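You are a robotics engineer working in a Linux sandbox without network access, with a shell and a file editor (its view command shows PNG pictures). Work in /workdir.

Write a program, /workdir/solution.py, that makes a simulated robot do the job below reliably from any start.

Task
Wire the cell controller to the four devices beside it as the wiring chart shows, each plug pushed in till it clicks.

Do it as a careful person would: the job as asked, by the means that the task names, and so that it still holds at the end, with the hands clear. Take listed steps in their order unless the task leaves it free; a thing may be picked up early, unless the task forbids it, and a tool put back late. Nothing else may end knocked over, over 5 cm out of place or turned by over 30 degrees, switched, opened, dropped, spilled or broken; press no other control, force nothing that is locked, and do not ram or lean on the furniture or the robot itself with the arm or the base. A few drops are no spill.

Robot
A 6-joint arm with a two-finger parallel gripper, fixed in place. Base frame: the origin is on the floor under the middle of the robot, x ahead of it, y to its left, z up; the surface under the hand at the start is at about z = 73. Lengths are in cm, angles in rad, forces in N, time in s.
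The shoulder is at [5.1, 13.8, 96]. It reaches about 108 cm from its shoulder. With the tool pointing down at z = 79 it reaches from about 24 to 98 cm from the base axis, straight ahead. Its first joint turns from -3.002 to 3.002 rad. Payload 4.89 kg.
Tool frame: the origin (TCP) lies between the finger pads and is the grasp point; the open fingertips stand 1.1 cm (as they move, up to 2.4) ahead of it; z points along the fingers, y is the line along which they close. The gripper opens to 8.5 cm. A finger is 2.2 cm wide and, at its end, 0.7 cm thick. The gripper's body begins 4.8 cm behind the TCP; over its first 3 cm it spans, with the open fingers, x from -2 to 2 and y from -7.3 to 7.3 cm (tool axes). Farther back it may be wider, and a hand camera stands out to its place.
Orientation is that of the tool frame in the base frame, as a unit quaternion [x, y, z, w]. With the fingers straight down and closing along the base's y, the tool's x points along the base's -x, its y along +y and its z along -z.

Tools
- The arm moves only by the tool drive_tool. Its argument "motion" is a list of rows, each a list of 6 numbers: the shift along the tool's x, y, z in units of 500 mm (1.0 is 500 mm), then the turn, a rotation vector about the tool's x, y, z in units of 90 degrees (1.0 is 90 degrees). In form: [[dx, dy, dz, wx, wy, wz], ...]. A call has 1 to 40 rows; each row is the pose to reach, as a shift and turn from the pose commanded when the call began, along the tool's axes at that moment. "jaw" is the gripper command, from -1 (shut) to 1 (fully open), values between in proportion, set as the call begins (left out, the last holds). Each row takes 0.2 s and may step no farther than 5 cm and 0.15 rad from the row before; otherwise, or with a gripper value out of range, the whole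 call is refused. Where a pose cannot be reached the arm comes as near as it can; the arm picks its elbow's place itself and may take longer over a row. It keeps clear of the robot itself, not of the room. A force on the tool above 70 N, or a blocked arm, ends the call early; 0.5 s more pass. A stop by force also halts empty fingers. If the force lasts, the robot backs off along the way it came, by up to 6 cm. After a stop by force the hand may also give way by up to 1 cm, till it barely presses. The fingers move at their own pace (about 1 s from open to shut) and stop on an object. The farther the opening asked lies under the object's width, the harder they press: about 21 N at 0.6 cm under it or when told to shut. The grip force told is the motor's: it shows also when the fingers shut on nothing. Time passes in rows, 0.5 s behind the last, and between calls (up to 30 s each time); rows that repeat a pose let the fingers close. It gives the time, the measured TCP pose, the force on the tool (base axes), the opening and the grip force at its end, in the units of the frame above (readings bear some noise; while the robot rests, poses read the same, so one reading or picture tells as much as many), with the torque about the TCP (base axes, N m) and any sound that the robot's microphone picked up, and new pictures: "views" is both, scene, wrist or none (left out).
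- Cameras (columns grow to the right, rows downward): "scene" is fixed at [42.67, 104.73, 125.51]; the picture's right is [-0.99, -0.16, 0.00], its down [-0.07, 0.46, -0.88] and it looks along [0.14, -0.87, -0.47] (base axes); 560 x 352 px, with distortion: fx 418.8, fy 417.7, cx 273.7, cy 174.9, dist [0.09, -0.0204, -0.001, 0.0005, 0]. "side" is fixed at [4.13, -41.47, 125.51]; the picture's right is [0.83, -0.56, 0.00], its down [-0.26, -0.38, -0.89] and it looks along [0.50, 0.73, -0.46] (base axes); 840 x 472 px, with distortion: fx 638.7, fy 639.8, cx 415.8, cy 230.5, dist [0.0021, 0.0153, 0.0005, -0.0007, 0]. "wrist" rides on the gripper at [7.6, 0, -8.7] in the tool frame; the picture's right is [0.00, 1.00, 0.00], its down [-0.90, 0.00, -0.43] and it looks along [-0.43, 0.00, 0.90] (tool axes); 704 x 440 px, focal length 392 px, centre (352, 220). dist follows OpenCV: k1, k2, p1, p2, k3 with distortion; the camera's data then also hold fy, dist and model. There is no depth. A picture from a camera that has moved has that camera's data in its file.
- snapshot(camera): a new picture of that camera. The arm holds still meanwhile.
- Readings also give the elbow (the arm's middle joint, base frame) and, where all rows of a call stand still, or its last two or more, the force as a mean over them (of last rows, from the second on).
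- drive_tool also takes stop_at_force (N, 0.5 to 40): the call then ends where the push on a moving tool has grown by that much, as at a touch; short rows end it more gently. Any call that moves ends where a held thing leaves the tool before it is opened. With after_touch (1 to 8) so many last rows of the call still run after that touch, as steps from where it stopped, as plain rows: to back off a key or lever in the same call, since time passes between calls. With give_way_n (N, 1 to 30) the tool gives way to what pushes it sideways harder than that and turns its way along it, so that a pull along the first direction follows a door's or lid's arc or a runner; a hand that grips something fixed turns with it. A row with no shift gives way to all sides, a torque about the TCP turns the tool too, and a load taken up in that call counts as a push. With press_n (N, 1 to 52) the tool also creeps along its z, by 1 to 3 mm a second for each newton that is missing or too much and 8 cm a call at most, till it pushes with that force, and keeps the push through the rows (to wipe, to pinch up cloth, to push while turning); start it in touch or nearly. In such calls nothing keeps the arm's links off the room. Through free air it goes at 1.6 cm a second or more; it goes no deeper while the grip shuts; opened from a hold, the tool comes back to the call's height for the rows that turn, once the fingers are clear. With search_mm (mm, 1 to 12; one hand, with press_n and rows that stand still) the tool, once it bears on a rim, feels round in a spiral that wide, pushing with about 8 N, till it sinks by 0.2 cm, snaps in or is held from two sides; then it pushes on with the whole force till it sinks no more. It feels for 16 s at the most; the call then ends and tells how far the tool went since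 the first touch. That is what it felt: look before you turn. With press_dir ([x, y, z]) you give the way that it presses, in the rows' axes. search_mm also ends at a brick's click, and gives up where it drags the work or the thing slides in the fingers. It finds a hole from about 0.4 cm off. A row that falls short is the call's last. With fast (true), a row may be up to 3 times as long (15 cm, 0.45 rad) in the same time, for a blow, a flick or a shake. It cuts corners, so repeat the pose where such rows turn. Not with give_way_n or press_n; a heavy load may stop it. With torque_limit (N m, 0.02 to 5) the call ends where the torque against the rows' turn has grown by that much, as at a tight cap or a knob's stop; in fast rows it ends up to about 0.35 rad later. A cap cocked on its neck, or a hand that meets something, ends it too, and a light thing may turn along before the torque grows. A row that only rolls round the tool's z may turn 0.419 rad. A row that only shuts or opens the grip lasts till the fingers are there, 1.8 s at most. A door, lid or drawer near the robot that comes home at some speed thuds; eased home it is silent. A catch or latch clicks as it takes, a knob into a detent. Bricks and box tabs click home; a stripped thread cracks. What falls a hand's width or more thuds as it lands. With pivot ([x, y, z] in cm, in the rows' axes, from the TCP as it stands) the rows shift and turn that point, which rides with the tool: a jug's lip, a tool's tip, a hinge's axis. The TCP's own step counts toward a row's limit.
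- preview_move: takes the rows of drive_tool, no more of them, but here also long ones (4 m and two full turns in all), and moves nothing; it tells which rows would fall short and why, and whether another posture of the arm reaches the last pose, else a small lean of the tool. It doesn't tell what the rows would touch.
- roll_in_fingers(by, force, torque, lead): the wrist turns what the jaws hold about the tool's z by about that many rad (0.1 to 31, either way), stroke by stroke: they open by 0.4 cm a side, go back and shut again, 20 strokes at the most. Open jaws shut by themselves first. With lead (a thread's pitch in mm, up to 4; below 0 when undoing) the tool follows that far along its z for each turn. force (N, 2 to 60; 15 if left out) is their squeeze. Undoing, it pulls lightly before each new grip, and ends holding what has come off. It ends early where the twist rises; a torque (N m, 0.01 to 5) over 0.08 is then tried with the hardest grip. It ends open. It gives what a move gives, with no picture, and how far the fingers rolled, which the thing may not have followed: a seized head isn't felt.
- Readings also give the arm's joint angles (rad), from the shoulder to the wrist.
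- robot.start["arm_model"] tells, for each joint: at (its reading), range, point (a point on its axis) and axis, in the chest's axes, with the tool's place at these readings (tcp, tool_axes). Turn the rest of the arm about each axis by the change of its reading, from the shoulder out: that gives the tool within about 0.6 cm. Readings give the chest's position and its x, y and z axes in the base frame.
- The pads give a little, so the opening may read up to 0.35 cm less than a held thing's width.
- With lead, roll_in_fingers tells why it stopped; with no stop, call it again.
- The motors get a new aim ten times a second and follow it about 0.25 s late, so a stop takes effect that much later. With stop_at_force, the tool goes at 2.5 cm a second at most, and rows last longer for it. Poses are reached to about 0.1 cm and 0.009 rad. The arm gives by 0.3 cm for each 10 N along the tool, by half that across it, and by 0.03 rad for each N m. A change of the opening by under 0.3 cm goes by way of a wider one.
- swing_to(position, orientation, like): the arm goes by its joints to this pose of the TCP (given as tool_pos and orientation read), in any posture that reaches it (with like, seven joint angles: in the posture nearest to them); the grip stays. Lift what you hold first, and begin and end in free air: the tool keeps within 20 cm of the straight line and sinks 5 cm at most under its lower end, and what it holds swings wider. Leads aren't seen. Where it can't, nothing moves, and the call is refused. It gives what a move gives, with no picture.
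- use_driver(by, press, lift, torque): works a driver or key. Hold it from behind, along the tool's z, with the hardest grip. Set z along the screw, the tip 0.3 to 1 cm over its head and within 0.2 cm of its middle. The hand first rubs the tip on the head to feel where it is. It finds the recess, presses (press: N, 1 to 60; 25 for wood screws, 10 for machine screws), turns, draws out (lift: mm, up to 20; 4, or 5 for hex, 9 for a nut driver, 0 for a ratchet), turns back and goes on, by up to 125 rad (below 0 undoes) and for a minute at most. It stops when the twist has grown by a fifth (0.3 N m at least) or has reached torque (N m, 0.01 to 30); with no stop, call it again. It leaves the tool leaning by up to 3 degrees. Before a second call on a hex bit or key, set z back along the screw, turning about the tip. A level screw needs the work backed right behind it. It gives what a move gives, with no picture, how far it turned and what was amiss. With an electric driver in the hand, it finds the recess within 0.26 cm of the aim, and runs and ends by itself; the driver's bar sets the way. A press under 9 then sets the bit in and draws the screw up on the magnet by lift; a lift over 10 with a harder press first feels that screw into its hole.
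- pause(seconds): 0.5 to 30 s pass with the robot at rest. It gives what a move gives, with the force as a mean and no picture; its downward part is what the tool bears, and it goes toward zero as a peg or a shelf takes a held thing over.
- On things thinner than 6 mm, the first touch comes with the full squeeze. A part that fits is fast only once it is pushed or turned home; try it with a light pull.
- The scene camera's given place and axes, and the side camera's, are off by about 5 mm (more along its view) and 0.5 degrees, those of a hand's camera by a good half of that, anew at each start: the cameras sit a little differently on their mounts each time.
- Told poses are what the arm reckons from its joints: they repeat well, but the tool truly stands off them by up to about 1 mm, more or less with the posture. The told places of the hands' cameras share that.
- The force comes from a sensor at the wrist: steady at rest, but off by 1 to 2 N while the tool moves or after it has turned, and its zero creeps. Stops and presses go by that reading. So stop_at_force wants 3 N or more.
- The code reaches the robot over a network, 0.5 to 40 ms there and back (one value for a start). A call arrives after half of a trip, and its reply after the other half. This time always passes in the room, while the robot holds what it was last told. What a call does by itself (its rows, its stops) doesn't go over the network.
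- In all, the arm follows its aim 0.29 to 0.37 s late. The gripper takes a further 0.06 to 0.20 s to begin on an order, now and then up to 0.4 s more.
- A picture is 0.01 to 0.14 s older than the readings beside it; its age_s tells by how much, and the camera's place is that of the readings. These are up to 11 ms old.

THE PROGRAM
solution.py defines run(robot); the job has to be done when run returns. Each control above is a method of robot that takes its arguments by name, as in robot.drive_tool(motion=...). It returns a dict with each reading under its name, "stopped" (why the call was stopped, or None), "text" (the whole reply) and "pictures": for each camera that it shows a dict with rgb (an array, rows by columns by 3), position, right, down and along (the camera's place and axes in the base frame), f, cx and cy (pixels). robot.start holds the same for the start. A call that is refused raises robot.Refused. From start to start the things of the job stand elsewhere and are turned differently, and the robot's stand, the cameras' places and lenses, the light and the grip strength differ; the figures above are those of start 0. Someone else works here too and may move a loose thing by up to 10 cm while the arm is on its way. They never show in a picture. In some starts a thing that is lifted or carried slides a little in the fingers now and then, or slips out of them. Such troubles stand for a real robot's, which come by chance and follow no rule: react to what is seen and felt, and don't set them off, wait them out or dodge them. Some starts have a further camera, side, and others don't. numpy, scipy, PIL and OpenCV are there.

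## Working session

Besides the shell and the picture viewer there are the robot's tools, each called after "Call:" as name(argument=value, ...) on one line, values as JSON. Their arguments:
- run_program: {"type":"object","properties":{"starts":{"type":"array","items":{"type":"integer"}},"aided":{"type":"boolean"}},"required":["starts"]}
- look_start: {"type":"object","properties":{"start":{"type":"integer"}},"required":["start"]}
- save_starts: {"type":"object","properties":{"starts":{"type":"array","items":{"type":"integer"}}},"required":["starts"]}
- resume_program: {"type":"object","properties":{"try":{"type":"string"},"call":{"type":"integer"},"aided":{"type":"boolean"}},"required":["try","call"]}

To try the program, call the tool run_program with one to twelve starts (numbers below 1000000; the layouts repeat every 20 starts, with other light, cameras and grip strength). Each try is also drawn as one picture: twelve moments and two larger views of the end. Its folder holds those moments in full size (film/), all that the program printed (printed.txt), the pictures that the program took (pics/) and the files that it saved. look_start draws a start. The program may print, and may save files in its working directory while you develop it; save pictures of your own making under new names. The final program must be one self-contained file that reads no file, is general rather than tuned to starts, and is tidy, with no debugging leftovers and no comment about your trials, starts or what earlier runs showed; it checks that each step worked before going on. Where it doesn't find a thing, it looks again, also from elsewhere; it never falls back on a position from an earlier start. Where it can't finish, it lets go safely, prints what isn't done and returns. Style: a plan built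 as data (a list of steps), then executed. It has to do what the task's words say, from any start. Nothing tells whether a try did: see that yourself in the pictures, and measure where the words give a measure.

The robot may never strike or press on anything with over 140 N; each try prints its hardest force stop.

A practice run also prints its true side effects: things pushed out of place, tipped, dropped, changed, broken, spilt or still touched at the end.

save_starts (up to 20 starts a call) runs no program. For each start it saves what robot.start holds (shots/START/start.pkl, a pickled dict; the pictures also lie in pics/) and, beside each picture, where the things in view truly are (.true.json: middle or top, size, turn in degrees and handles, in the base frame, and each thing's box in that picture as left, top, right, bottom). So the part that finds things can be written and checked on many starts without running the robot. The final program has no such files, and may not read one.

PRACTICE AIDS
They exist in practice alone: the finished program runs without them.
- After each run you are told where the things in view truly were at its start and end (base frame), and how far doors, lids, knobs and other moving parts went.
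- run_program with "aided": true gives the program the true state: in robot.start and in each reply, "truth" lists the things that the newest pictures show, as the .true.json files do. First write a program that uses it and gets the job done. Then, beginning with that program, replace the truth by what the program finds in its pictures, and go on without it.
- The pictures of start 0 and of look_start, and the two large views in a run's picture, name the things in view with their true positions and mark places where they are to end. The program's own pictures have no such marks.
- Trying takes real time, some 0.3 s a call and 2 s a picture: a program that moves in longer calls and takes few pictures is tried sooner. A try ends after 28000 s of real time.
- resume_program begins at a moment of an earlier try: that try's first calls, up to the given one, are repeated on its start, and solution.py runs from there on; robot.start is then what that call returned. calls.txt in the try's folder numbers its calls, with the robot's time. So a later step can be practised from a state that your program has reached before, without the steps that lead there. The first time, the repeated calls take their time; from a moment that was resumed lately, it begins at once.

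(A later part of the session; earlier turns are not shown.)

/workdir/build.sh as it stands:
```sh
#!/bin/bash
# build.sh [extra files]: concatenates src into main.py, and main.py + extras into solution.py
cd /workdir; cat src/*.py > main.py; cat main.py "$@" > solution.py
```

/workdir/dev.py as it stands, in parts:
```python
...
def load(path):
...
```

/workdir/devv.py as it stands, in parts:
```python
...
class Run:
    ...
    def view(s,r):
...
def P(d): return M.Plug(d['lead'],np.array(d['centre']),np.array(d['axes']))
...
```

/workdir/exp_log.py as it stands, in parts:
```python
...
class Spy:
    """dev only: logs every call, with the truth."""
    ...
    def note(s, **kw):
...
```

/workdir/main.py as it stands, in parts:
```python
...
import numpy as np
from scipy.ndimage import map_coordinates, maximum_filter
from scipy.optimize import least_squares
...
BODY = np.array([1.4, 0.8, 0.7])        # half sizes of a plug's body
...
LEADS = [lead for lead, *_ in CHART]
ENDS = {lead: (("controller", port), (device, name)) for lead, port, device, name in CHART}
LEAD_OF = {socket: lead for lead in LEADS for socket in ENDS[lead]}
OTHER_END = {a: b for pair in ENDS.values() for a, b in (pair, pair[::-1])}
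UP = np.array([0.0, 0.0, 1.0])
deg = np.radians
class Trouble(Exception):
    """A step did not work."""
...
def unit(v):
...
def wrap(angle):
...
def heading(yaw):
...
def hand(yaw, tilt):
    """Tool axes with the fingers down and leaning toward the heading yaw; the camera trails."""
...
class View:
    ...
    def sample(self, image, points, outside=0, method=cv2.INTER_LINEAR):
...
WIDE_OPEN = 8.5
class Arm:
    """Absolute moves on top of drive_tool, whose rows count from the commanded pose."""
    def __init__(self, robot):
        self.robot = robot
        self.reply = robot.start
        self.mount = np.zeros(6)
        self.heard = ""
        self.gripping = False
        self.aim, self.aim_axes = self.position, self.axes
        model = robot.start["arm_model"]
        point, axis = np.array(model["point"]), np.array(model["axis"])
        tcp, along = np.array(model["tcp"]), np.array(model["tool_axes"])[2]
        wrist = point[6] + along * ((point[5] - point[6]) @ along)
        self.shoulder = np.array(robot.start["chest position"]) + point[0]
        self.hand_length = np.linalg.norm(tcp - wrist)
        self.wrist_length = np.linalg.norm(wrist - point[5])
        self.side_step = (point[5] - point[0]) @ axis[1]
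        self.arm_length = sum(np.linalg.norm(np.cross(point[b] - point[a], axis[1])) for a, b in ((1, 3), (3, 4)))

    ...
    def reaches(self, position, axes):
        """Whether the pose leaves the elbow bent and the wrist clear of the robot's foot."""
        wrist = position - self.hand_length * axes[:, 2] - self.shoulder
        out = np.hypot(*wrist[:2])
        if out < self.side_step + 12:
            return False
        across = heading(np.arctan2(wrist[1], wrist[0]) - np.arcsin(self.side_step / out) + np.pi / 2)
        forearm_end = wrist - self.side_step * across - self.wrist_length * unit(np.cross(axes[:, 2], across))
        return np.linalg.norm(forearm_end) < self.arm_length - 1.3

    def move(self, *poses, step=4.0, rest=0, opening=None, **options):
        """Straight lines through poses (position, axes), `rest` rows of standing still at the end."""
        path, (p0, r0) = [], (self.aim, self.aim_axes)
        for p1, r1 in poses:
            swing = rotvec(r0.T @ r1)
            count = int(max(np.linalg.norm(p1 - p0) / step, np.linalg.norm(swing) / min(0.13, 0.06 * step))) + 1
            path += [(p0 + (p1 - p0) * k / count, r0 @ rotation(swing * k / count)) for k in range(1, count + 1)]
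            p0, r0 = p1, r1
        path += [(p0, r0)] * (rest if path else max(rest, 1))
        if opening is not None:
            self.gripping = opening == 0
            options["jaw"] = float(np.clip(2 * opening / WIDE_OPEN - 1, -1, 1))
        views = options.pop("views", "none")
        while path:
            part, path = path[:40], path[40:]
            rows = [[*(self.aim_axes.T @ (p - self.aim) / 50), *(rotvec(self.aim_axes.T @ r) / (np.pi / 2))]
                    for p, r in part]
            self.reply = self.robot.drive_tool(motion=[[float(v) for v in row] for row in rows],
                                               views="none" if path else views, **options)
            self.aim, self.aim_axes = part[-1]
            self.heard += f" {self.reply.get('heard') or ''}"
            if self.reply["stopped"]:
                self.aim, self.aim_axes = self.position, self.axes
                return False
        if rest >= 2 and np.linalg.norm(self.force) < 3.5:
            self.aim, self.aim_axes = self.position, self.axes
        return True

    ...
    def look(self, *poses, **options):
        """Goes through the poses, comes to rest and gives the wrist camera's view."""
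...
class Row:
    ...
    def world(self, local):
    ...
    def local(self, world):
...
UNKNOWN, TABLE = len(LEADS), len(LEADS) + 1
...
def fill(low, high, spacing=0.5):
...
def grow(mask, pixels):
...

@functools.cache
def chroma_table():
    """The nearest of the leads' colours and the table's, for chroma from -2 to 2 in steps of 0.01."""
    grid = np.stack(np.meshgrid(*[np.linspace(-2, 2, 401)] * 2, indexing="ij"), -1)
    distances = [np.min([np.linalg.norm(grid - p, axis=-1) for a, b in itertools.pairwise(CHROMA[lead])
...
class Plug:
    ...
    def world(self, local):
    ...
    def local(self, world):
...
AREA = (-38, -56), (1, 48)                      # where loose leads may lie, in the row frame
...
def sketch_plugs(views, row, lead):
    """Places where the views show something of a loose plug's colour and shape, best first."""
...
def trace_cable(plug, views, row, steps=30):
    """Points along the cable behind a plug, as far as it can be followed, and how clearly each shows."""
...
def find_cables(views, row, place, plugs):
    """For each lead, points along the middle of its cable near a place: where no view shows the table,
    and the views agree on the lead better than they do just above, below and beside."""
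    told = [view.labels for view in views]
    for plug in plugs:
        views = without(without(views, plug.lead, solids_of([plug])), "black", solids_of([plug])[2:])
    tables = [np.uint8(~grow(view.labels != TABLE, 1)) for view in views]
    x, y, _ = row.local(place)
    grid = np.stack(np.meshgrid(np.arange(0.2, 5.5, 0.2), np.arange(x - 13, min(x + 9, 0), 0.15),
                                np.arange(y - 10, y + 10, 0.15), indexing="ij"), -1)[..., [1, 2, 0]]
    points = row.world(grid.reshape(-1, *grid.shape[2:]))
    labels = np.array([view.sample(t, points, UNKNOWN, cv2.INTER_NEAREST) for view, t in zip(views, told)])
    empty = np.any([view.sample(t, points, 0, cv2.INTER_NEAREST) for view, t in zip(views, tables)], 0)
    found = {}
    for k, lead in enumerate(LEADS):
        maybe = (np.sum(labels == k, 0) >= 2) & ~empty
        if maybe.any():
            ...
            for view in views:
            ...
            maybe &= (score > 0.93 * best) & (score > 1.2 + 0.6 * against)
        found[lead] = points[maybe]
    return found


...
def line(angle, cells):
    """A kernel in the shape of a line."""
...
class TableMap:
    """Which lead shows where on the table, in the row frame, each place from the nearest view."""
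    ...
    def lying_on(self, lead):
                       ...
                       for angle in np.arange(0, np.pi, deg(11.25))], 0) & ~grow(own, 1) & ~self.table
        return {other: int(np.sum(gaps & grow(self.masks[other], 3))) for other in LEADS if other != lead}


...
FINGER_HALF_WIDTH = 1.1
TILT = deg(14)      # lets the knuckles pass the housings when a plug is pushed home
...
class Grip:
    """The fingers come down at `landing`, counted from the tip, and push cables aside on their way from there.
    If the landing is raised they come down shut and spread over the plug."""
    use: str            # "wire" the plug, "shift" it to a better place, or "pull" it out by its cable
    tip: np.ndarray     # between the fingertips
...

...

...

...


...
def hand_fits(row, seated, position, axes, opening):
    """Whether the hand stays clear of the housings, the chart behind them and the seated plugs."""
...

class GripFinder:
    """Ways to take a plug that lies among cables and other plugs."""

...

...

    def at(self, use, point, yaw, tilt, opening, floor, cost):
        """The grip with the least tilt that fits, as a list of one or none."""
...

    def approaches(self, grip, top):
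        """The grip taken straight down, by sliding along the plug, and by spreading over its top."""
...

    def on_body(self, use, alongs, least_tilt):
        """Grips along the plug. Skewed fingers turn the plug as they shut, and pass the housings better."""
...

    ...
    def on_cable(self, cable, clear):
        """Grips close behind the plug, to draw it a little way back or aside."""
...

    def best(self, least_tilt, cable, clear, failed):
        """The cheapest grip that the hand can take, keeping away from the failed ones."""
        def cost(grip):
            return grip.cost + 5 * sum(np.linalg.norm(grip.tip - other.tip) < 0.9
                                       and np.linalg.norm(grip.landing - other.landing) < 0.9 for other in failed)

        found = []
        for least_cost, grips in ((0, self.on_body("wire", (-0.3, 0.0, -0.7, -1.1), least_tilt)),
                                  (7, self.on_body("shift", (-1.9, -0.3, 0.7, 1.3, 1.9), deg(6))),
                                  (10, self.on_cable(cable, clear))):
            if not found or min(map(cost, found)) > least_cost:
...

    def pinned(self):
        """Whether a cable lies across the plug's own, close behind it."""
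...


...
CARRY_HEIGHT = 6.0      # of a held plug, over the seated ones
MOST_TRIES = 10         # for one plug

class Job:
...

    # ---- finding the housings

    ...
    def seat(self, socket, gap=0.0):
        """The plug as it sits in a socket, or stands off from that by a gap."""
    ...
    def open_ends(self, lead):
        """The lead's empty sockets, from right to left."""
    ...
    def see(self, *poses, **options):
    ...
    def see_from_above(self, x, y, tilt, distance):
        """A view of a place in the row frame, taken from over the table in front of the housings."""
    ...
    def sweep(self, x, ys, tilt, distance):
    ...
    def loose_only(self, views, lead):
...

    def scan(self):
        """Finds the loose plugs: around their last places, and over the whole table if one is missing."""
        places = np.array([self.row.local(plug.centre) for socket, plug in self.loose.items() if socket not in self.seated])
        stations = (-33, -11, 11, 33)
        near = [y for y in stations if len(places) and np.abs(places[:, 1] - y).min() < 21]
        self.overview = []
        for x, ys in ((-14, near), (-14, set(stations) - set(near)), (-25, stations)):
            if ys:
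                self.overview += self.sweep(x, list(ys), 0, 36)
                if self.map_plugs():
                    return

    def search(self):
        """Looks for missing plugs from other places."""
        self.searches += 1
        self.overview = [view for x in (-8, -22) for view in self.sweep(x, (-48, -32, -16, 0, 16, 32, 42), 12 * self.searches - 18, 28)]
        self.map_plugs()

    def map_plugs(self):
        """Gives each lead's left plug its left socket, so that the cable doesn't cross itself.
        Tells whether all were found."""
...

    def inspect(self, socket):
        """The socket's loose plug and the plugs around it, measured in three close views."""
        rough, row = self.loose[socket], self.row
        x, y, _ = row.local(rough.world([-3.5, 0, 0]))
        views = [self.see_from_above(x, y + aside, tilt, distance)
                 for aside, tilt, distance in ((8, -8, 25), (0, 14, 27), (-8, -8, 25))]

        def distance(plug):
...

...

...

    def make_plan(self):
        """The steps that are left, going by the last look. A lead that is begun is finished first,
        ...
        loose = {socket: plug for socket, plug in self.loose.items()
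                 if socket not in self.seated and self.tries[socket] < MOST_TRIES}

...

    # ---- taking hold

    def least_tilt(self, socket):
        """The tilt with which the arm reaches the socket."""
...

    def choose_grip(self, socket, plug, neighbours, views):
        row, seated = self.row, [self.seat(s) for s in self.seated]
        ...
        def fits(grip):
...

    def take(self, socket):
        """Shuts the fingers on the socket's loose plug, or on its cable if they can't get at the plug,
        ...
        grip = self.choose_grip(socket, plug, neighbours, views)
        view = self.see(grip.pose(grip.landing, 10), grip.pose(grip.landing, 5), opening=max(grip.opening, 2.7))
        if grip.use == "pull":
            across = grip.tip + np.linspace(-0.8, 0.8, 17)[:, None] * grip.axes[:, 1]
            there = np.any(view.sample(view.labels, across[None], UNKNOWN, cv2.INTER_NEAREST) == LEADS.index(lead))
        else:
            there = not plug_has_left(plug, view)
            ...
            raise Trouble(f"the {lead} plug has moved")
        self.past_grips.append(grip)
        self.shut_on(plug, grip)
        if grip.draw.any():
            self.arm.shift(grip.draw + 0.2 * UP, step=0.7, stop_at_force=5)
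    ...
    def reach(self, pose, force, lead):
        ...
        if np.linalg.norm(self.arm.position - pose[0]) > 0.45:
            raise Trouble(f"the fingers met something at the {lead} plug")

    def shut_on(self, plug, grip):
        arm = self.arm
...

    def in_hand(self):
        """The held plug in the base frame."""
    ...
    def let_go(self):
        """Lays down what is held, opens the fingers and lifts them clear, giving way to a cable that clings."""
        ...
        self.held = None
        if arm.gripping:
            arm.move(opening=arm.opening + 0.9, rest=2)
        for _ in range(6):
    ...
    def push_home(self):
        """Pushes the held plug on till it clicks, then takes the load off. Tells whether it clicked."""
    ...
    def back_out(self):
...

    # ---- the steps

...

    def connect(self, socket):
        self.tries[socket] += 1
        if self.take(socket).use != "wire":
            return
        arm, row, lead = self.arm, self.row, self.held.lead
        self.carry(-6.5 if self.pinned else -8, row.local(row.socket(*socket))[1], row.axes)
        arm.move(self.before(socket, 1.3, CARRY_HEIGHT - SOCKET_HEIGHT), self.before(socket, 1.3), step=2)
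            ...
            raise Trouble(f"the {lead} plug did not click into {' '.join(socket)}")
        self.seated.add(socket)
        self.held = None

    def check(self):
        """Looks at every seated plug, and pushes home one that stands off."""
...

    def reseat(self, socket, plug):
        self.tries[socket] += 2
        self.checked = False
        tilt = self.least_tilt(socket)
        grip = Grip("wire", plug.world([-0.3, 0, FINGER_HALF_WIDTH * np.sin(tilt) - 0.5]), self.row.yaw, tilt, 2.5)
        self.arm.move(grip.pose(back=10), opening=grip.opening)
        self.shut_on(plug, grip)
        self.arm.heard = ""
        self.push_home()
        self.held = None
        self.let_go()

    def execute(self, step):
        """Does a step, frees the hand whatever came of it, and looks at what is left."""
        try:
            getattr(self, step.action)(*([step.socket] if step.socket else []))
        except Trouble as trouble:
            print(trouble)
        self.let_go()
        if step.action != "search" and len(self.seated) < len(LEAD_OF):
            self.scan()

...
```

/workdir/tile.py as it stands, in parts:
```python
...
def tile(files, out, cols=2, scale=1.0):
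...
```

```bash
cd /workdir && python - <<'E'
def sub(p,a,b,n=1):
    s=open(p).read(); assert a in s,(p,a[:60]); open(p,'w').write(s.replace(a,b,n))
sub('src/00_head.py','from scipy.ndimage import map_coordinates, maximum_filter','from scipy.ndimage import distance_transform_edt, map_coordinates, maximum_filter')
sub('src/00_head.py','''TIP = {''','''LEAD_LENGTH = 43.0                      # between the middles of a lead's plugs
TIP = {''')
sub('src/15_arm.py','''"""Whether the pose leaves the elbow bent and the wrist clear of the robot's foot."""''','''"""Whether the pose leaves the elbow bent, the wrist clear of the robot's foot and the hand free to roll."""''')
sub('src/15_arm.py','''< self.arm_length - 1.3''','''< self.arm_length - 1.3 and axes[:, 1] @ across > np.cos(deg(160))''')
# ---- clutter
sub('src/40_clutter.py','''        found[lead] = points[maybe]
    return found
''','''        found[lead] = np.concatenate([points[maybe]] + [lying_across(views, plug, k) for plug in plugs if plug.lead != lead])
    return found


def lying_across(views, plug, label):
    """Points of a cable that lies on top of a plug."""
    points = plug.world(fill((-1.3, -0.7, BODY[2] + 0.2), (1.1, 0.7, BODY[2] + 0.2), 0.15))
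    shown = [view.sample(view.labels, points[None], UNKNOWN, cv2.INTER_NEAREST)[0] for view in views]
    points = points[(np.sum(np.equal(shown, label), 0) >= 2) & ~np.any(np.equal(shown, TABLE), 0)]
    return points if len(points) > 8 else points[:0]
''')
sub('src/40_clutter.py','''    @functools.cache
    def lying_on(self, lead):
        """The leads that show in the gaps of this one."""
''','''    def clearance(self, leads):
        """A function that gives the distance of places from those leads."""
        taken = np.any([np.zeros_like(self.table)] + [self.masks[lead] for lead in leads], 0)
        distance = distance_transform_edt(~taken, self.CELL) if taken.any() else np.full(taken.shape, 99.0)
        return lambda places: map_coordinates(distance, np.moveaxis((places - AREA[0]) / self.CELL, -1, 0),
                                              order=0, mode="nearest")

    def lying_on(self, lead):
        """For each other lead, how surely it lies on this one, up to 1: it shows in the gaps of this one."""
''')
sub('src/40_clutter.py','''{other: int(np.sum(gaps & grow(self.masks[other], 3))) for other in LEADS if other != lead}''',
 '''{other: np.clip(np.sum(gaps & grow(self.masks[other], 3)) / 8 - 0.25, 0, 1) for other in LEADS}''')
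# ---- grips
s=open('src/45_grips.py').read()
a=s.index('class GripFinder:'); b=s.index('    def on_body(')
s=s[:a]+'''class Clutter:
    """The cables and plugs around something that is to be taken, and the ways for the fingers through them."""

    def __init__(self, row, cables, plugs, fits):
        self.row, self.cables, self.fits = row, cables, fits
        parts = np.r_[fill(0.1 - BODY, BODY - 0.1, 0.3), fill((-2.2, -0.15, 0), (2.5, 0.15, 0.15), 0.3)]
        self.solids = np.concatenate([np.zeros((0, 3))] + [plug.world(parts) for plug in plugs])

    def crowding(self, tip, axes, opening):
        return crowding(self.cables, tip, axes, opening) + self.blocking(tip, axes, opening)

    def blocking(self, tip, axes, opening):
        return crowding(self.solids, tip, axes, opening, 3)

    def headings(self, yaw):
        return [y for y in (yaw, yaw + np.pi) if abs(wrap(y - self.row.yaw)) < deg(105)]

'''+s[s.index('    def at(self'):b]+'''    def cheapest(self, grips, failed):
        """The cheapest grip that the hand can take, as a list of one or none. It keeps away from failed ones."""
        grips = [replace(grip, cost=grip.cost + 5 * sum(np.linalg.norm(grip.tip - other.tip) < 0.9
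                                                        and np.linalg.norm(grip.landing - other.landing) < 0.9
                                                        for other in failed)) for grip in grips]
        fitting = (grip for grip in sorted(grips, key=lambda grip: grip.cost)
                   if self.fits(replace(grip, tip=grip.tip + grip.landing, opening=grip.first_opening)))
        return list(itertools.islice(fitting, 1))

    def on_lead(self, points, costs):
        """Grips to lift a lead by. The points lie along its cable, each with a cost of its own."""
        others = self.cables
        for k in np.unique(np.round(points[:, :2] / 0.6), axis=0, return_index=True)[1]:
            distance = np.linalg.norm(points - points[k], axis=1)
            near = points[distance < 1.1]
            middle = points[distance < 0.5].mean(0)
            _, spread, directions = np.linalg.svd((near - near.mean(0))[:, :2], full_matrices=False)
            if len(near) < 8 or spread[0] < 2.2 * spread[1] or costs[k] > costs.min() + 8:
                continue
            self.cables = np.r_[others, points[distance > 2.4]]
            floor = max(middle[2] - 0.8, self.row.origin[2] + 0.05)
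            for yaw in self.headings(np.arctan2(*directions[0, ::-1])):
                awkward = abs(wrap(yaw - np.arctan2(middle[1], middle[0])))
                for grip in self.at("lift", middle, yaw, 0.0, 1.4, floor, costs[k] + 0.3 * awkward):
                    yield from list(self.approaches(grip, middle[2] + 0.5))
        self.cables = others


class GripFinder(Clutter):
    """Ways to take a plug that lies among cables and other plugs."""

    def __init__(self, row, plug, cables, neighbours, fits):
        super().__init__(row, cables, neighbours, fits)
        self.plug = plug

    def crowding_at(self, centre, yaw):
        """The crowding that the plug would have there, around its body and its tip."""
        axes, tip = hand(yaw, TILT), centre - 0.3 * UP
        return self.crowding(tip - 0.3 * heading(yaw), axes, 3) + 0.2 * self.crowding(tip + 1.8 * heading(yaw), axes, 0)

'''+s[b:]
a=s.index('    def best('); b=s.index('    def pinned(')
s=s[:a]+'''    def best(self, least_tilt, cable, clear, failed):
        found = []
        for least_cost, grips in ((0, self.on_body("wire", (-0.3, 0.0, -0.7, -1.1), least_tilt)),
                                  (7, self.on_body("shift", (-1.9, -0.3, 0.7, 1.3, 1.9), deg(6))),
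                                  (10, self.on_cable(cable, clear))):
            if all(grip.cost > least_cost for grip in found):
                found += self.cheapest(grips, failed)
        return min(found, key=lambda grip: grip.cost, default=None)

'''+s[b:]
s=s.replace('''    use: str            # "wire" the plug, "shift" it to a better place, or "pull" it out by its cable''',
'''    use: str            # "wire" the plug, "shift" it to a better place, "pull" it out by its cable, "lift" the lead''')
open('src/45_grips.py','w').write(s)
E
cat > src/48_plan.py <<'E'
# ---------------------------------------------------------------- the order of work

TABLE_EDGE = -31.5      # the table's near edge in the row frame


@dataclass
class Step:
    action: str             # a method of Job
    lead: str = None
    socket: tuple = None


def arch(row, lead):
    """Where a lead will run once it is wired, in the row frame: straight out of its sockets, then together."""
    a, b = (row.local(row.socket(*socket))[1] for socket in ENDS[lead])
    depth = np.sqrt(15.2 ** 2 - ((b - a) / 2) ** 2)
    half = [(0, 0), (-6, 0), (-6 - 0.55 * depth, 0.2), (-6 - depth, 0.42)]
    corners = half + [(x, 1 - s) for x, s in half[::-1]]
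    return np.concatenate([np.linspace(p, q, 16) for p, q in itertools.pairwise(corners)]) * [1, b - a] + [0, a]


def stub(row, socket):
    """Where a cable leaves a socket, in the row frame."""
    return np.c_[np.linspace(0, -9.5, 20), np.full(20, row.local(row.socket(*socket))[1])]


def harm(path, places):
    """The cost of a cable on that path to loose plugs at those places in the row frame: up to 1 where the fingers
    can push it aside, up to 3 where the seated plug is in their way."""
    distance = np.linalg.norm(places[..., None, :2] - path, axis=-1).min(-1)
    spread, reach, weight = (np.interp(-places[..., 0], [4.5, 7, 15], values)
                             for values in ([0.3, 0.4, 0.9], [2.7, 2.2, 2.2], [3, 1, 1]))
    return weight * (0.5 - 0.5 * np.tanh((distance - reach) / (2 * spread)))


def burdens(table, row, loose):
    """For each lead, how surely each other one is in its way, up to 1: on top of it or against one of its plugs."""
    costs = {lead: table.lying_on(lead) for lead in LEADS}
    for plug, other in itertools.product(loose.values(), LEADS):
        u, v, _ = plug.local(row.world(np.insert(table.cells(other), 2, 0.3, 1))).T
        beside = np.sum((u > -1.5) & (u < 0.9) & (np.abs(v) < 1.8))
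        costs[plug.lead][other] = max(costs[plug.lead][other], 0.6 * np.clip(beside / 40 - 0.2, 0, 1))
    for lead in LEADS:
        costs[lead][lead] = 0
    return costs


def order_leads(table, row, leads, burden):
    """The order that takes the top leads first and leaves the fewest under wired ones, least of all
    while they bear a loose one."""
    wired = [lead for lead in LEADS if lead not in leads]
    buried = {lead: max([0] + [burden[lead][other] for other in wired]) for lead in leads}
    distances = {lead: table.clearance([lead]) for lead in leads}
    covers = {(a, b): np.interp(distances[b](arch(row, a)).min(), [0.5, 3], [1, 0])
              for a, b in itertools.permutations(leads, 2)}

    def cost(order):
        total = 0
        for k, lead in enumerate(order):
            under = max([buried[lead]] + [covers[earlier, lead] for earlier in order[:k]])
            total += under + (2 + 3 * under) * sum(burden[lead][later] for later in order[k + 1:])
        return total

    return min(itertools.permutations(leads), key=cost)


def order_ends(row, loose, lead):
    """The lead's empty sockets; first that whose plug leaves the other one free and where it is."""
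    def cost(socket):
        plug, twin = row.local([loose[socket].centre, loose[OTHER_END[socket]].centre])
        forward, left, _ = row.local(row.socket(*socket)) - plug
        away = left * np.sign(plug[1] - twin[1])
        return 2 * harm(stub(row, socket), twin) + 0.1 * max(forward - away, 0) + 0.02 * abs(away - 12)

    ends = [socket for socket in ENDS[lead] if socket in loose]
    return sorted(ends, key=cost) if len(ends) > 1 else ends


def free_spot(finder, near, path):
    """Where to lay the plug down: near a place, clear now and of a cable to come. The stiff cable
    lets it stay better back or forth than aside."""
    row = finder.row
    x, y = row.local(near)[:2]
    spots = row.world([[np.clip(x + dx, -18, -4.5), min(y + dy, 38), BODY[2]]
                       for dx in np.arange(-6, 6.1) for dy in np.arange(-6, 6.1, 0.5)])

    def cost(spot):
        along, aside, _ = np.abs((spot - near) @ finder.plug.axes)
        return 0.3 * finder.crowding_at(spot, finder.plug.yaw) + 0.08 * along + 0.2 * aside + harm(path, row.local(spot))

    return min(spots, key=cost)


# ---------------------------------------------------------------- laying a lead down anew

def off_middle(places, plugs):
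    """How far places on a lead lie from its middle, going by those of its plugs that were found."""
    distances = np.linalg.norm(places - plugs[:, None], axis=-1)
    if len(plugs) == 2:
        return np.maximum(LEAD_LENGTH / 2 - distances.min(0), 0)
    return 0.5 * (places[:, 0] - TABLE_EDGE) + np.abs(LEAD_LENGTH / 2 - distances).sum(0)


def legs_of(place, inward, plugs):
    """The lengths of the left and the right leg of a lead that is held at a place and bends toward `inward`."""
    if len(plugs) == 0:
        return np.full(2, LEAD_LENGTH / 2)
    nearest = min(plugs - place, key=np.linalg.norm)
    short = min(np.linalg.norm(nearest) + 1, LEAD_LENGTH / 2)
    legs = np.array([short, LEAD_LENGTH - short])
    return legs if nearest @ heading(inward + np.pi / 2)[:2] > 0 else legs[::-1]


def beds(table, row, lead, legs, seated):
    """Places for a lead's bend and headings for its legs in the row frame, best first: near the lead's sockets,
    with its plugs clear of everything and its legs clear of the loose leads."""
    x, y, angle = (a.ravel() for a in np.meshgrid(np.arange(TABLE_EDGE, -19, 1.0), np.arange(-48, 42, 1.0),
                                                  deg(np.arange(-40, 41, 10))))
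    bend, ahead, left = np.c_[x, y], np.c_[np.cos(angle), np.sin(angle)], np.c_[-np.sin(angle), np.cos(angle)]
    others = [other for other in LEADS if other != lead]
    to_any = table.clearance(others)
    to_loose = table.clearance([other for other in others if not seated.issuperset(ENDS[other])])
    stubs = np.concatenate([stub(row, socket) for socket in seated] + [np.full((1, 2), 99)])
    cost = 0.8 * np.abs(angle)
    sockets = sorted((row.local(row.socket(*socket))[1] for socket in ENDS[lead]), reverse=True)
    for side, length, socket in zip((1, -1), legs, sockets):
        plug = bend + (length - 0.5) * ahead + 3.7 * side * left
        around = np.array([plug + u * ahead + v * left for u in (-1.5, 0, 1.5) for v in (-1, 0, 1)])
        cost += np.interp(to_any(around), [0.8, 2.2, 3.2], [3, 0.7, 0]).mean(0) + 1.5 * harm(stubs, plug)
        cost += 3 * np.maximum(plug[:, 0] + 6, 0) + np.maximum(plug[:, 1] - 42, 0) + 0.004 * (plug[:, 1] - socket) ** 2
        leg = np.linspace(bend + 2.5 * side * left, plug, 30)
        cost += np.interp(to_loose(leg).min(0), [0.5, 2], [1, 0])
    return [(bend[k], angle[k]) for k in np.argsort(cost)]
E
python - <<'E'
p='/workdir/src/50_job.py'; s=open(p).read()
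def cut(a,b,new):
    global s
    i=s.index(a); j=s.index(b,i) if b else len(s); s=s[:i]+new+s[j:]
def sub(a,b):
    global s
    assert a in s,a[:60]; s=s.replace(a,b,1)
cut('MOST_TRIES = ','    # ---- finding the housings','''MOST_STEPS = 24         # for one lead


class Job:
    def __init__(self, robot):
        self.robot, self.arm = robot, Arm(robot)
        self.row = None
        self.seated = set()         # sockets with their plug in
        self.loose = {}             # socket -> the loose plug that is to go there
        self.overview = []          # the views that those plugs were found in
        self.table = None           # the TableMap of the last look
        self.burden = {}            # lead -> how surely each other one is in its way
        self.held = None            # the plug in the fingers, in the tool frame
        self.spot = None            # where that plug can be laid down
        self.pinned = False         # whether a cable lies across that plug's own
        self.checked = False        # whether the seated plugs were seen since the last move
        self.searched = None        # the lead that was searched for since the last look
        self.freed = None           # the lead that was last laid down anew
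        self.steps, self.setbacks = Counter(), Counter()    # for each lead
        self.past_grips = []

''')
cut('    def scan(self)','    def inspect(','''    def scan(self):
        """Maps the table and finds the loose plugs."""
        self.overview = self.sweep(-19, (-33, -11, 11, 33), 0, 38)
        self.table, self.searched = TableMap(self.overview, self.row), None
        for lead in LEADS:
            self.map_plugs(lead, self.overview)
        self.burden = burdens(self.table, self.row, self.loose)

    def map_plugs(self, lead, views):
        """Gives the lead's left plug its left socket, so that the cable doesn't cross itself."""
        ends = self.open_ends(lead)
        plugs = sketch_plugs(self.loose_only(views, lead), self.row, lead)[:len(ends)] if ends else []
        self.loose = {socket: plug for socket, plug in self.loose.items() if plug.lead != lead}
        self.loose.update(zip(ends, sorted(plugs, key=lambda plug: self.row.local(plug.centre)[1])))

    def close_views(self, x, y):
        return [self.see_from_above(x, y + aside, tilt, distance)
                for aside, tilt, distance in ((8, -8, 25), (0, 14, 27), (-8, -8, 25))]

''')
sub('''        x, y, _ = row.local(rough.world([-3.5, 0, 0]))
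        views = [self.see_from_above(x, y + aside, tilt, distance)
                 for aside, tilt, distance in ((8, -8, 25), (0, 14, 27), (-8, -8, 25))]
''','''        views = self.close_views(*row.local(rough.world([-3.5, 0, 0]))[:2])
''')
cut('    def make_plan(self)','    # ---- taking hold','''    def burden_on(self, lead, wired):
        """How surely a wired lead, or else a loose one, is in the lead's way."""
        return max([0] + [self.burden[lead][other] for other in LEADS if wired != bool(self.open_ends(other))])

    def easily_freed(self, lead):
        return len(self.open_ends(lead)) == 2 and lead != self.freed and self.burden_on(lead, wired=False) < 0.5

    def steps_for(self, lead):
        """A lead that lies under wired ones, or that can't be wired as it lies, is first laid down anew."""
        ends = self.open_ends(lead)
        missing = not set(ends) <= set(self.loose)
        if missing and self.searched != lead:
            return [Step("search", lead)]
        stuck = missing or self.setbacks[lead] >= (2 if len(ends) == 2 else 4)
        if stuck or self.easily_freed(lead) and self.burden_on(lead, wired=True) > 0.4:
            return ([Step("unplug", lead, socket) for socket in ENDS[lead] if socket in self.seated]
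                    + [Step("free", lead)] + [Step("connect", lead, socket) for socket in ENDS[lead]])
        return [Step("connect", lead, socket) for socket in order_ends(self.row, self.loose, lead)]

    def make_plan(self):
        """The steps that are left, going by the last look. A lead that is begun is finished first,
        one that keeps failing goes last."""
        def rank(lead):
            return self.steps[lead] // 12, len(self.open_ends(lead)), lead not in (self.freed, self.searched)

        leads = [lead for lead in LEADS if self.open_ends(lead) and self.steps[lead] < MOST_STEPS]
        order = sorted(order_leads(self.table, self.row, leads, self.burden), key=rank)
        plan = [step for lead in order for step in self.steps_for(lead)]
        if not self.checked:
            plan.insert(0 if "pop" in self.arm.heard else len(plan), Step("check"))
        return plan

''')
cut('    def choose_grip(self','    def take(self','''    def fits(self, grip):
        return (all(self.arm.reaches(*grip.pose(back=back)) for back in (0, 5, 10))
                and hand_fits(self.row, [self.seat(s) for s in self.seated], *grip.pose(), grip.opening))

    def choose_grip(self, socket, plug, neighbours, views):
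        row, neighbours = self.row, neighbours + [self.seat(s) for s in self.seated]
        cable, clear = trace_cable(plug, views, row)
        cables = find_cables(views + self.overview, row, plug.centre, [plug] + neighbours)
        own = cables.pop(plug.lead)
        apart = np.linalg.norm((own[:, None] - cable) * [1, 1, 0.4], axis=-1).min(1) > 0.6
        finder = GripFinder(row, plug, np.concatenate([own[apart], *cables.values()]), neighbours, self.fits)
        grip = finder.best(self.least_tilt(socket), cable, clear, self.past_grips)
        if grip is None or grip.cost > (5 if self.easily_freed(plug.lead) else 22):
            self.setbacks[plug.lead] += 1
            raise Trouble(f"the {plug.lead} plug lies where the fingers can't get at it")
        self.spot = free_spot(finder, plug.centre + grip.draw, stub(row, OTHER_END[socket]))
        self.pinned = finder.pinned()
        return grip

    def approach(self, grip):
        return self.see(grip.pose(grip.landing, 10), grip.pose(grip.landing, 5), opening=max(grip.opening, 2.7))

''')
sub('''        view = self.see(grip.pose(grip.landing, 10), grip.pose(grip.landing, 5), opening=max(grip.opening, 2.7))
        if grip.use == "pull":
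            across = grip.tip + np.linspace(-0.8, 0.8, 17)[:, None] * grip.axes[:, 1]
            there = np.any(view.sample(view.labels, across[None], UNKNOWN, cv2.INTER_NEAREST) == LEADS.index(lead))
''','''        view = self.approach(grip)
        if grip.use == "pull":
            there = cable_is_there(lead, grip, view)
''')
sub('''        self.past_grips.append(grip)
        self.shut_on(plug, grip)
''','''        self.shut_on(lead, grip)
        if grip.use != "pull":
            self.note_held(plug, grip)
''')
sub('''met something at the {lead} plug")''','''met something at the {lead} lead")''')
cut('    def shut_on(self','    def in_hand(','''    def shut_on(self, lead, grip):
        """On a plug the fingers shut gently at first, lest they crush a cable beside it."""
        arm = self.arm
        self.past_grips.append(grip)
        arm.move(grip.pose(grip.landing, 3.5), step=2, opening=grip.first_opening, rest=3 * (grip.first_opening == 0))
        self.reach(grip.pose(grip.landing), 6, lead)
        if grip.landing[:2].any():
            self.reach(grip.pose(grip.landing * UP), 7, lead)
        if grip.landing[2] > 0:
            arm.move(opening=grip.opening, rest=3)
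            self.reach(grip.pose(), 6, lead)
        low, high = {"wire": (1.3, 1.72), "shift": (0.2, 1.72)}.get(grip.use, (0.08, 0.55))
        if grip.opening > high > 1:
            arm.move(opening=high, rest=3)
        if arm.opening < high + 0.15 or high < 1:
            arm.move(opening=0, rest=2)
        if not low < arm.opening < high:
            raise Trouble(f"the fingers shut to {arm.opening:.2f} cm at the {lead} lead")

    def note_held(self, plug, grip):
        """The pads have set the plug square between them."""
        arm = self.arm
        forward = unit(arm.axes.T @ plug.axes[:, 0] * [1, 0, 1])
        across = np.array([0, np.sign(np.cos(plug.yaw - grip.yaw)), 0])
        self.held = Plug(plug.lead, arm.axes.T @ (plug.centre - arm.position) * [1, 0, 1],
                         np.stack([forward, across, np.cross(forward, across)], 1))

''')
sub('''        if arm.gripping:
            arm.move(opening=arm.opening + 0.9, rest=2)''','''        if arm.asked < arm.opening + 0.1 and arm.opening < 2.6:
            arm.move(opening=min(arm.opening + 0.9, 2.7), rest=2)''')
cut('    # ---- the steps','    def connect(','''    def take_seated(self, socket, plug):
        self.checked = False
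        tilt = self.least_tilt(socket)
        grip = Grip("wire", plug.world([-0.3, 0, FINGER_HALF_WIDTH * np.sin(tilt) - 0.5]), self.row.yaw, tilt, 2.5)
        self.arm.move(grip.pose(back=10), opening=grip.opening)
        self.shut_on(plug.lead, grip)
        self.note_held(plug, grip)
        self.spot = None

    # ---- laying a lead down anew

    def grip_middle(self, lead, plugs):
        """A grip on the lead's cable, as near to its middle as the fingers can get."""
        row = self.row

        def within_reach(places):
            return np.array([x > TABLE_EDGE and self.arm.reaches(row.world([x, y, 2.4]), hand(row.yaw, 0))
                             for x, y in places], bool)

        cells = self.table.cells(lead)[::7]
        cells = cells[within_reach(cells)]
        if len(cells) < 5:
            raise Trouble(f"the {lead} lead was not found within reach")
        x, y = cells[np.argsort(off_middle(cells, plugs))[4]]
        views = self.close_views(x + 1, y)
        solids = list(self.loose.values()) + [self.seat(s) for s in self.seated]
        cables = find_cables(views, row, row.world([x + 4, y, 0]), solids)
        own = cables.pop(lead)
        own = own[within_reach(row.local(own)[:, :2])]
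        clutter = Clutter(row, np.concatenate(list(cables.values())), solids, self.fits)
        grips = clutter.cheapest(clutter.on_lead(own, 0.7 * off_middle(row.local(own)[:, :2], plugs)), self.past_grips)
        if not grips or grips[0].cost > 22:
            raise Trouble(f"the {lead} lead lies where the fingers can't get at it")
        return grips[0]

    def way_to_bed(self, lead, grip, plugs):
        """The poses that carry the lead, hanging from the grip, to a free place and draw it out there,
        with the inside of its bend toward the faces."""
        row = self.row
        place, yaw = row.local(grip.tip)[:2], wrap(grip.yaw - row.yaw)
        near = [cell for cell in self.table.cells(lead) - place if np.linalg.norm(cell) < 8]
        side = 1 if np.sum(near, 0) @ heading(yaw + np.pi / 2)[:2] > 0 else -1
        legs = legs_of(place, yaw + side * np.pi / 2, plugs)
        hang = legs.max()

        def pose(place, height, yaw):
            return Grip("lift", row.world([*place, height]), row.yaw + yaw, 0.0, 0).pose()

        for bend, angle in beds(self.table, row, lead, legs, self.seated):
            ahead, turned = heading(angle)[:2], angle - side * np.pi / 2
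            over = bend + (hang - 0.5) * ahead
            way = [pose(place, hang + 10, yaw), pose((place + over) / 2, hang + 10, (yaw + turned) / 2)]
            way += [pose(bend + out * ahead, height, turned) for out, height in
                    ((hang - 0.5, hang + 10), (hang - 0.5, hang + 1), (0.64 * hang, 0.62 * hang), (1.5, 2), (0, 0.5))]
            if all(self.arm.reaches(*p) for p in way[2:]):
                return way
        raise Trouble(f"there is no room for the {lead} lead")

    # ---- the steps

    def search(self, step):
        """Looks for a lead's missing plugs from nearer by and from other sides."""
        self.searched = step.lead
        seen = self.table.cells(step.lead)[:, 1]
        ys = np.arange(seen.min() - 4, seen.max() + 12, 12) if len(seen) else np.arange(-50, 47, 16)
        tilt = (14, -6, 22)[self.steps[step.lead] % 3]
        self.map_plugs(step.lead, [view for x in (-9, -21) for view in self.sweep(x, ys, tilt, 28)])

    def free(self, step):
        """Lifts a loose lead from under the others, by its middle, and lays it down on top of them."""
        arm, lead = self.arm, step.lead
        self.freed, self.setbacks[lead], self.checked = lead, 0, False
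        plugs = np.reshape([self.row.local(p.centre)[:2] for p in self.loose.values() if p.lead == lead], (-1, 2))
        grip = self.grip_middle(lead, plugs)
        way = self.way_to_bed(lead, grip, plugs)
        if not cable_is_there(lead, grip, self.approach(grip)):
            self.freed = None
            raise Trouble(f"the {lead} lead has moved")
        self.shut_on(lead, grip)
        lifted = arm.move(grip.pose(grip.landing * [1, 1, 0] + UP), way[0], step=2, stop_at_force=6)
        if not (lifted and arm.move(*way[1:3], step=2, stop_at_force=6, rest=4)):
            arm.move(grip.pose(0.5 * UP), step=1.5, stop_at_force=8)
            raise Trouble(f"the {lead} lead is caught")
        arm.move(*way[3:-1], step=1)
        arm.move(way[-1], step=1, stop_at_force=4)
        if arm.opening < 0.08:
            self.freed = None
            raise Trouble(f"the {lead} lead slipped out")

    def unplug(self, step):
        """Takes the one seated plug of a lead out again, so that the lead can be laid down anew."""
        self.take_seated(step.socket, self.seat(step.socket))
        self.back_out()
        self.seated.remove(step.socket)
        self.arm.heard = ""

''')
sub('''    def connect(self, socket):
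        self.tries[socket] += 1
        if self.take(socket).use != "wire":
            return
        arm, row, lead = self.arm, self.row, self.held.lead
''','''    def connect(self, step):
        arm, row, lead, socket = self.arm, self.row, step.lead, step.socket
        self.setbacks[lead] += 1
        if self.take(socket).use != "wire":
            return
''')
sub('''        self.seated.add(socket)
        self.held = None
''','''        self.seated.add(socket)
        self.held, self.setbacks[lead] = None, 0
''')
sub('def check(self):','def check(self, _):')
sub('self.tries[socket] < MOST_TRIES','self.steps[plug.lead] < MOST_STEPS')
cut('    def reseat(self',None,'''    def reseat(self, socket, plug):
        self.steps[plug.lead] += 6
        self.take_seated(socket, plug)
        self.arm.heard = ""
        self.push_home()
        self.held = None
        self.let_go()

    def execute(self, step):
        """Does a step, frees the hand whatever came of it, and looks at what is left."""
        self.steps[step.lead] += 1
        try:
            getattr(self, step.action)(step)
        except (Trouble, self.robot.Refused) as trouble:
            print(trouble)
        self.let_go()
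        if step.action != "search" and len(self.seated) < len(LEAD_OF):
            self.scan()


''')
open(p,'w').write(s)
p='/workdir/src/15_arm.py'; s=open(p).read()
sub('self.gripping = False','self.asked = WIDE_OPEN      # the opening that the fingers were last told'); sub('self.gripping = opening == 0','self.asked = opening')
open(p,'w').write(s)
p='/workdir/src/45_grips.py'; s=open(p).read()
sub('''@functools.cache
def hand_points''','''def cable_is_there(lead, grip, view):
    across = grip.tip + 0.2 * UP + np.linspace(-0.8, 0.8, 17)[:, None] * grip.axes[:, 1]
    return np.any(view.sample(view.labels, across[None], UNKNOWN, cv2.INTER_NEAREST) == LEADS.index(lead))


@functools.cache
def hand_points''')
open(p,'w').write(s)
E
cd /workdir; ./build.sh && python -c "import main" && python -m pyflakes main.py
```

```text
python3.13: No module named pyflakes
```

```bash
cd /workdir && python - <<'E'
p='src/50_job.py'; s=open(p).read()
s=s.replace('''        if arm.asked < arm.opening + 0.1 and arm.opening < 2.6:
            arm.move(opening=min(arm.opening + 0.9, 2.7), rest=2)''','''        if arm.asked < max(arm.opening - 0.12, 0.1):
            arm.move(opening=arm.opening + 0.9, rest=2)''')
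open(p,'w').write(s)
E
cat > exp_dev.py <<'E'
import traceback
OUT = []; CNT = Counter()
def _wrap(name):
    f = getattr(Job, name)
    def g(self, *a, **k):
        spy = self.robot; old = spy.tag
        step = bool(a) and isinstance(a[0], Step)
        spy.tag = (f"{a[0].lead} {name}" if step else name if name in ("scan", "survey", "reseat") else (old.split() or [""])[0] + " " + name)
        if step:
            CNT[name] += 1
            if name != "connect": OUT.append(f"{spy.n} {name} {a[0].lead}")
        try:
            out = f(self, *a, **k)
            if name == "survey": spy.note(row=[self.row.origin, self.row.yaw, self.row.offsets], mount=self.arm.mount)
            if name == "scan": spy.note(loose=[vars(p) for p in self.loose.values()], seated=list(self.seated), burden=self.burden)
            if name == "choose_grip":
                p = a[1]; spy.note(grip=vars(out), plug=vars(p), socket=a[0], seated=list(self.seated), neighbours=[vars(q) for q in a[2]], spot=self.spot)
                q = self.row.local(p.centre)
                OUT.append(f"{spy.n} {p.lead} {a[0][1]} {q[0]:.1f},{q[1]:.1f},{q[2]:.1f} {np.degrees(wrap(p.yaw - self.row.yaw)):.0f} m{p.match:.2f} {out.use} t{np.degrees(out.tilt):.0f} L{(out.landing @ p.axes).round(1)} c{out.cost:.1f} {'pinned' * int(self.pinned)}")
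            if name == "way_to_bed":
                spy.note(lift=vars(a[1]), way=[w[0] for w in out]); e, s = self.row.local([out[-1][0], out[3][0]])
                OUT.append(f"   at {self.row.local(a[1].tip).round(1)} yaw {np.degrees(wrap(a[1].yaw - self.row.yaw)):.0f} c{a[1].cost:.1f} L{a[1].landing.round(1)} -> {e[:2].round()} from {s.round()}")
            if name == "take" and self.held is not None: spy.note(held=vars(self.held))
            return out
        except Trouble as t:
            if not hasattr(t, "seen"): t.seen = 1; spy.note(trouble=str(t)); OUT.append(f"{spy.n} ! {t}"); print(spy.n, end=" ! ")
            raise
        finally:
            spy.tag = old
            open("steps.txt", "w").write("\n".join(OUT) + "\n")
    setattr(Job, name, g)
for _n in "survey scan search inspect choose_grip take carry enter push_home let_go connect check free unplug grip_middle way_to_bed reseat".split():
    _wrap(_n)
_run = run
def run(robot):
    spy = Spy(robot)
    try: _run(spy)
    except Exception: traceback.print_exc(file=__import__("sys").stdout)
    print("END real", round(time.time() - spy.t0), "calls", spy.n, dict(CNT))
E
./build.sh exp_log.py exp_dev.py
cat > t_v4.py <<'E'
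from devv import *
import pickle,time,sys
from multiprocessing import Pool
st=pickle.load(open(glob.glob('shots/*/start.pkl')[0],'rb'))
class Fake: start=st
def job(R,views):
    j=M.Job(Fake()); j.row=R.row; j.sweep=lambda *a:views; j.scan(); return j
def f(s):
    R=Run(glob.glob(f'runs/01[12]_start{s}')[0][5:]); t=time.time(); j=job(R,[R.view(q) for q in R.pics if q['tag']=='scan']); t1=time.time(); P=j.make_plan()
    return f"{s} {len(j.loose)} {t1-t:.0f}s {time.time()-t1:.1f}s "+' '.join(p.lead[:3]+('' if p.action=='connect' else ':'+p.action) for p in P[:-1:2])+' | '+' '.join(f"{b[:3]}/{a[:3]}={v:.1f}" for a in j.burden for b,v in j.burden[a].items() if v>.15)
if __name__=='__main__':
    with Pool(2) as p: print('\n'.join(p.map(f,[60,61,62,63,65,66,67,68,69,70,71,72,73,75,76,77,78,79])))
E
python t_v4.py
```

```text
60 14 3s 0.1s blu gre red ora bla pur yel | bla/ora=1.0 ora/bla=1.0 blu/pur=1.0
61 14 3s 0.1s red blu gre ora bla pur yel | red/blu=1.0 blu/red=0.6 ora/yel=0.6
62 14 2s 0.1s pur bla red gre blu ora yel | bla/ora=1.0
63 14 3s 0.1s ora bla red gre blu pur yel | bla/red=1.0 bla/ora=0.2 ora/bla=1.0
65 14 3s 0.1s blu gre red ora bla pur yel | gre/blu=1.0 blu/gre=1.0 blu/red=1.0 ora/yel=0.5
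66 14 3s 0.1s blu gre red ora pur bla yel | blu/gre=1.0
67 14 3s 0.1s red gre blu ora pur bla yel | 
68 14 2s 0.1s red gre blu ora bla pur yel | bla/red=0.9 red/bla=1.0
69 14 3s 0.2s red gre blu yel ora bla pur | red/blu=1.0 blu/red=1.0 yel/pur=1.0 pur/yel=0.9
70 14 3s 0.1s red gre blu ora pur bla yel | red/blu=0.6 ora/bla=1.0
71 14 3s 0.1s red gre blu ora bla pur yel | red/blu=1.0 blu/red=1.0 yel/ora=1.0 ora/yel=1.0
72 14 3s 0.1s red gre blu pur yel ora bla | bla/ora=0.2 yel/pur=1.0 pur/yel=1.0
73 14 3s 0.1s blu gre red ora pur bla yel | blu/gre=1.0 pur/yel=1.0
75 14 3s 0.1s yel bla red gre blu ora pur | gre/blu=1.0 blu/gre=1.0 bla/ora=1.0 yel/ora=1.0 ora/bla=1.0 yel/bla=1.0 ora/yel=1.0 bla/yel=1.0
76 14 3s 0.1s bla red gre blu ora pur yel | bla/red=1.0 ora/yel=0.9
77 14 2s 0.1s yel bla red gre blu ora pur | yel/ora=1.0 yel/pur=1.0 pur/yel=1.0
78 14 3s 0.1s red gre blu ora bla pur yel | yel/ora=1.0 ora/yel=1.0
79 14 3s 0.1s red gre blu ora pur bla yel | pur/yel=0.6
```

```bash
cd /workdir && cat > t_v4b.py <<'E'
from t_v4 import *
def f(run):
    R=Run(run); groups=[]
    for q in R.pics:
        if not groups or groups[-1][0]!=q['tag']: groups.append((q['tag'],[]))
        groups[-1][1].append(q)
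    groups=[g for g in groups if g[0] in('scan','apex')]; out=[]; leads=iter(("black", "blue", "yellow", "red", "orange"))
    for a,b in zip(groups,groups[1:]):
        if a[0]=='scan' and b[0]=='apex' and len(out)<3:
            lead=next(leads); V=[R.view(q) for q in a[1][-4:]]; j=job(R,V); C=[R.view(q) for q in b[1]]; j.close_views=lambda *a:C
            plugs=np.reshape([j.row.local(p.centre)[:2] for p in j.loose.values() if p.lead==lead],(-1,2)); t=time.time()
            im,px=top(R,V,z=.3,s=7,x0=-36,x1=1)
            try:
                g=j.grip_middle(lead,plugs); t1=time.time(); w=j.way_to_bed(lead,g,plugs); W=R.row.local([p[0] for p in w]); q=R.row.local(g.tip)
                print(run,lead,q.round(1),round(np.degrees(M.wrap(g.yaw-R.row.yaw))),round(g.cost,1),g.landing.round(1),W[3].round(1),W[-1].round(1),f"{t1-t:.1f} {time.time()-t1:.1f}s")
                cv2.line(im,*[px(q+s*M.heading(g.yaw-R.row.yaw)).tolist() for s in (-1.1,1.1)],(255,0,255),3); cv2.arrowedLine(im,px(W[-1]).tolist(),px(W[3]).tolist(),(255,255,255),2)
            except M.Trouble as e: print(run,e)
            cv2.putText(im,lead,(4,250),0,.6,(255,255,255),2); out.append(im)
    return out
with Pool(2) as p: tile(sum(p.map(f,['013_start60','013_start68','013_start71','013_start73']),[]),'v/a.png',3)
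E
python t_v4b.py
```

```text
013_start68 black [-25.6   8.8   0.1] 93 2.2 [0. 0. 0.] [-6.9 -1.  26.5] [-29.5  -1.    2.9] 0.6 0.1s
013_start68 blue [-31.2  16.8   0. ] 7 2.5 [0. 0. 0.] [-9.3 16.9 27.5] [-31.5  25.    2.9] 0.7 0.1s
013_start68 yellow [-27.2 -22.9   2. ] -31 1.3 [0. 0. 0.] [ -7.1 -21.8  25.7] [-28.5 -18.    2.9] 0.9 0.1s
013_start71 black [-28.7  -2.7   3.9] -66 1.4 [0. 0. 0.] [-8.1 -2.  25.3] [-29.5  -2.    2.9] 0.7 0.1s
013_start71 blue [-29.3  11.6   0. ] 103 1.7 [0. 0. 0.] [-6.8 20.8 25.9] [-28.5  17.    2.9] 0.9 0.1s
013_start71 yellow [-31.2  -9.3   0. ] 20 1.4 [0. 0. 0.] [ -6.3 -25.   26.1] [-28.5 -25.    2.9] 0.7 0.1s
013_start60 black [-26.1   2.8   0. ] 67 1.7 [0. 0. 0.] [-12.3 -25.9  26.1] [-31.5 -37.    2.9] 0.7 0.1s
013_start60 the blue lead lies where the fingers can't get at it
013_start60 yellow [-25.  -18.1   0. ] 73 1.5 [0. 0. 0.] [ -9.7 -22.   25.7] [-31.5 -22.    2.9] 0.7 0.1s
013_start73 black [-24.6   6.1   0. ] 69 1.9 [0. 0. 0.] [-6.  -1.  26.4] [-28.5  -1.    2.9] 0.5 0.1s
013_start73 blue [-25.5  19.3   0. ] -46 2.2 [0. 0. 0.] [-5.6 22.6 26.2] [-26.5  15.    2.9] 0.8 0.1s
013_start73 yellow [-25.9 -20.6   0.2] 100 4.5 [-0.7 -1.   1.4] [ -6.8 -19.   25.6] [-28.5 -19.    2.9] 0.9 0.1s
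```

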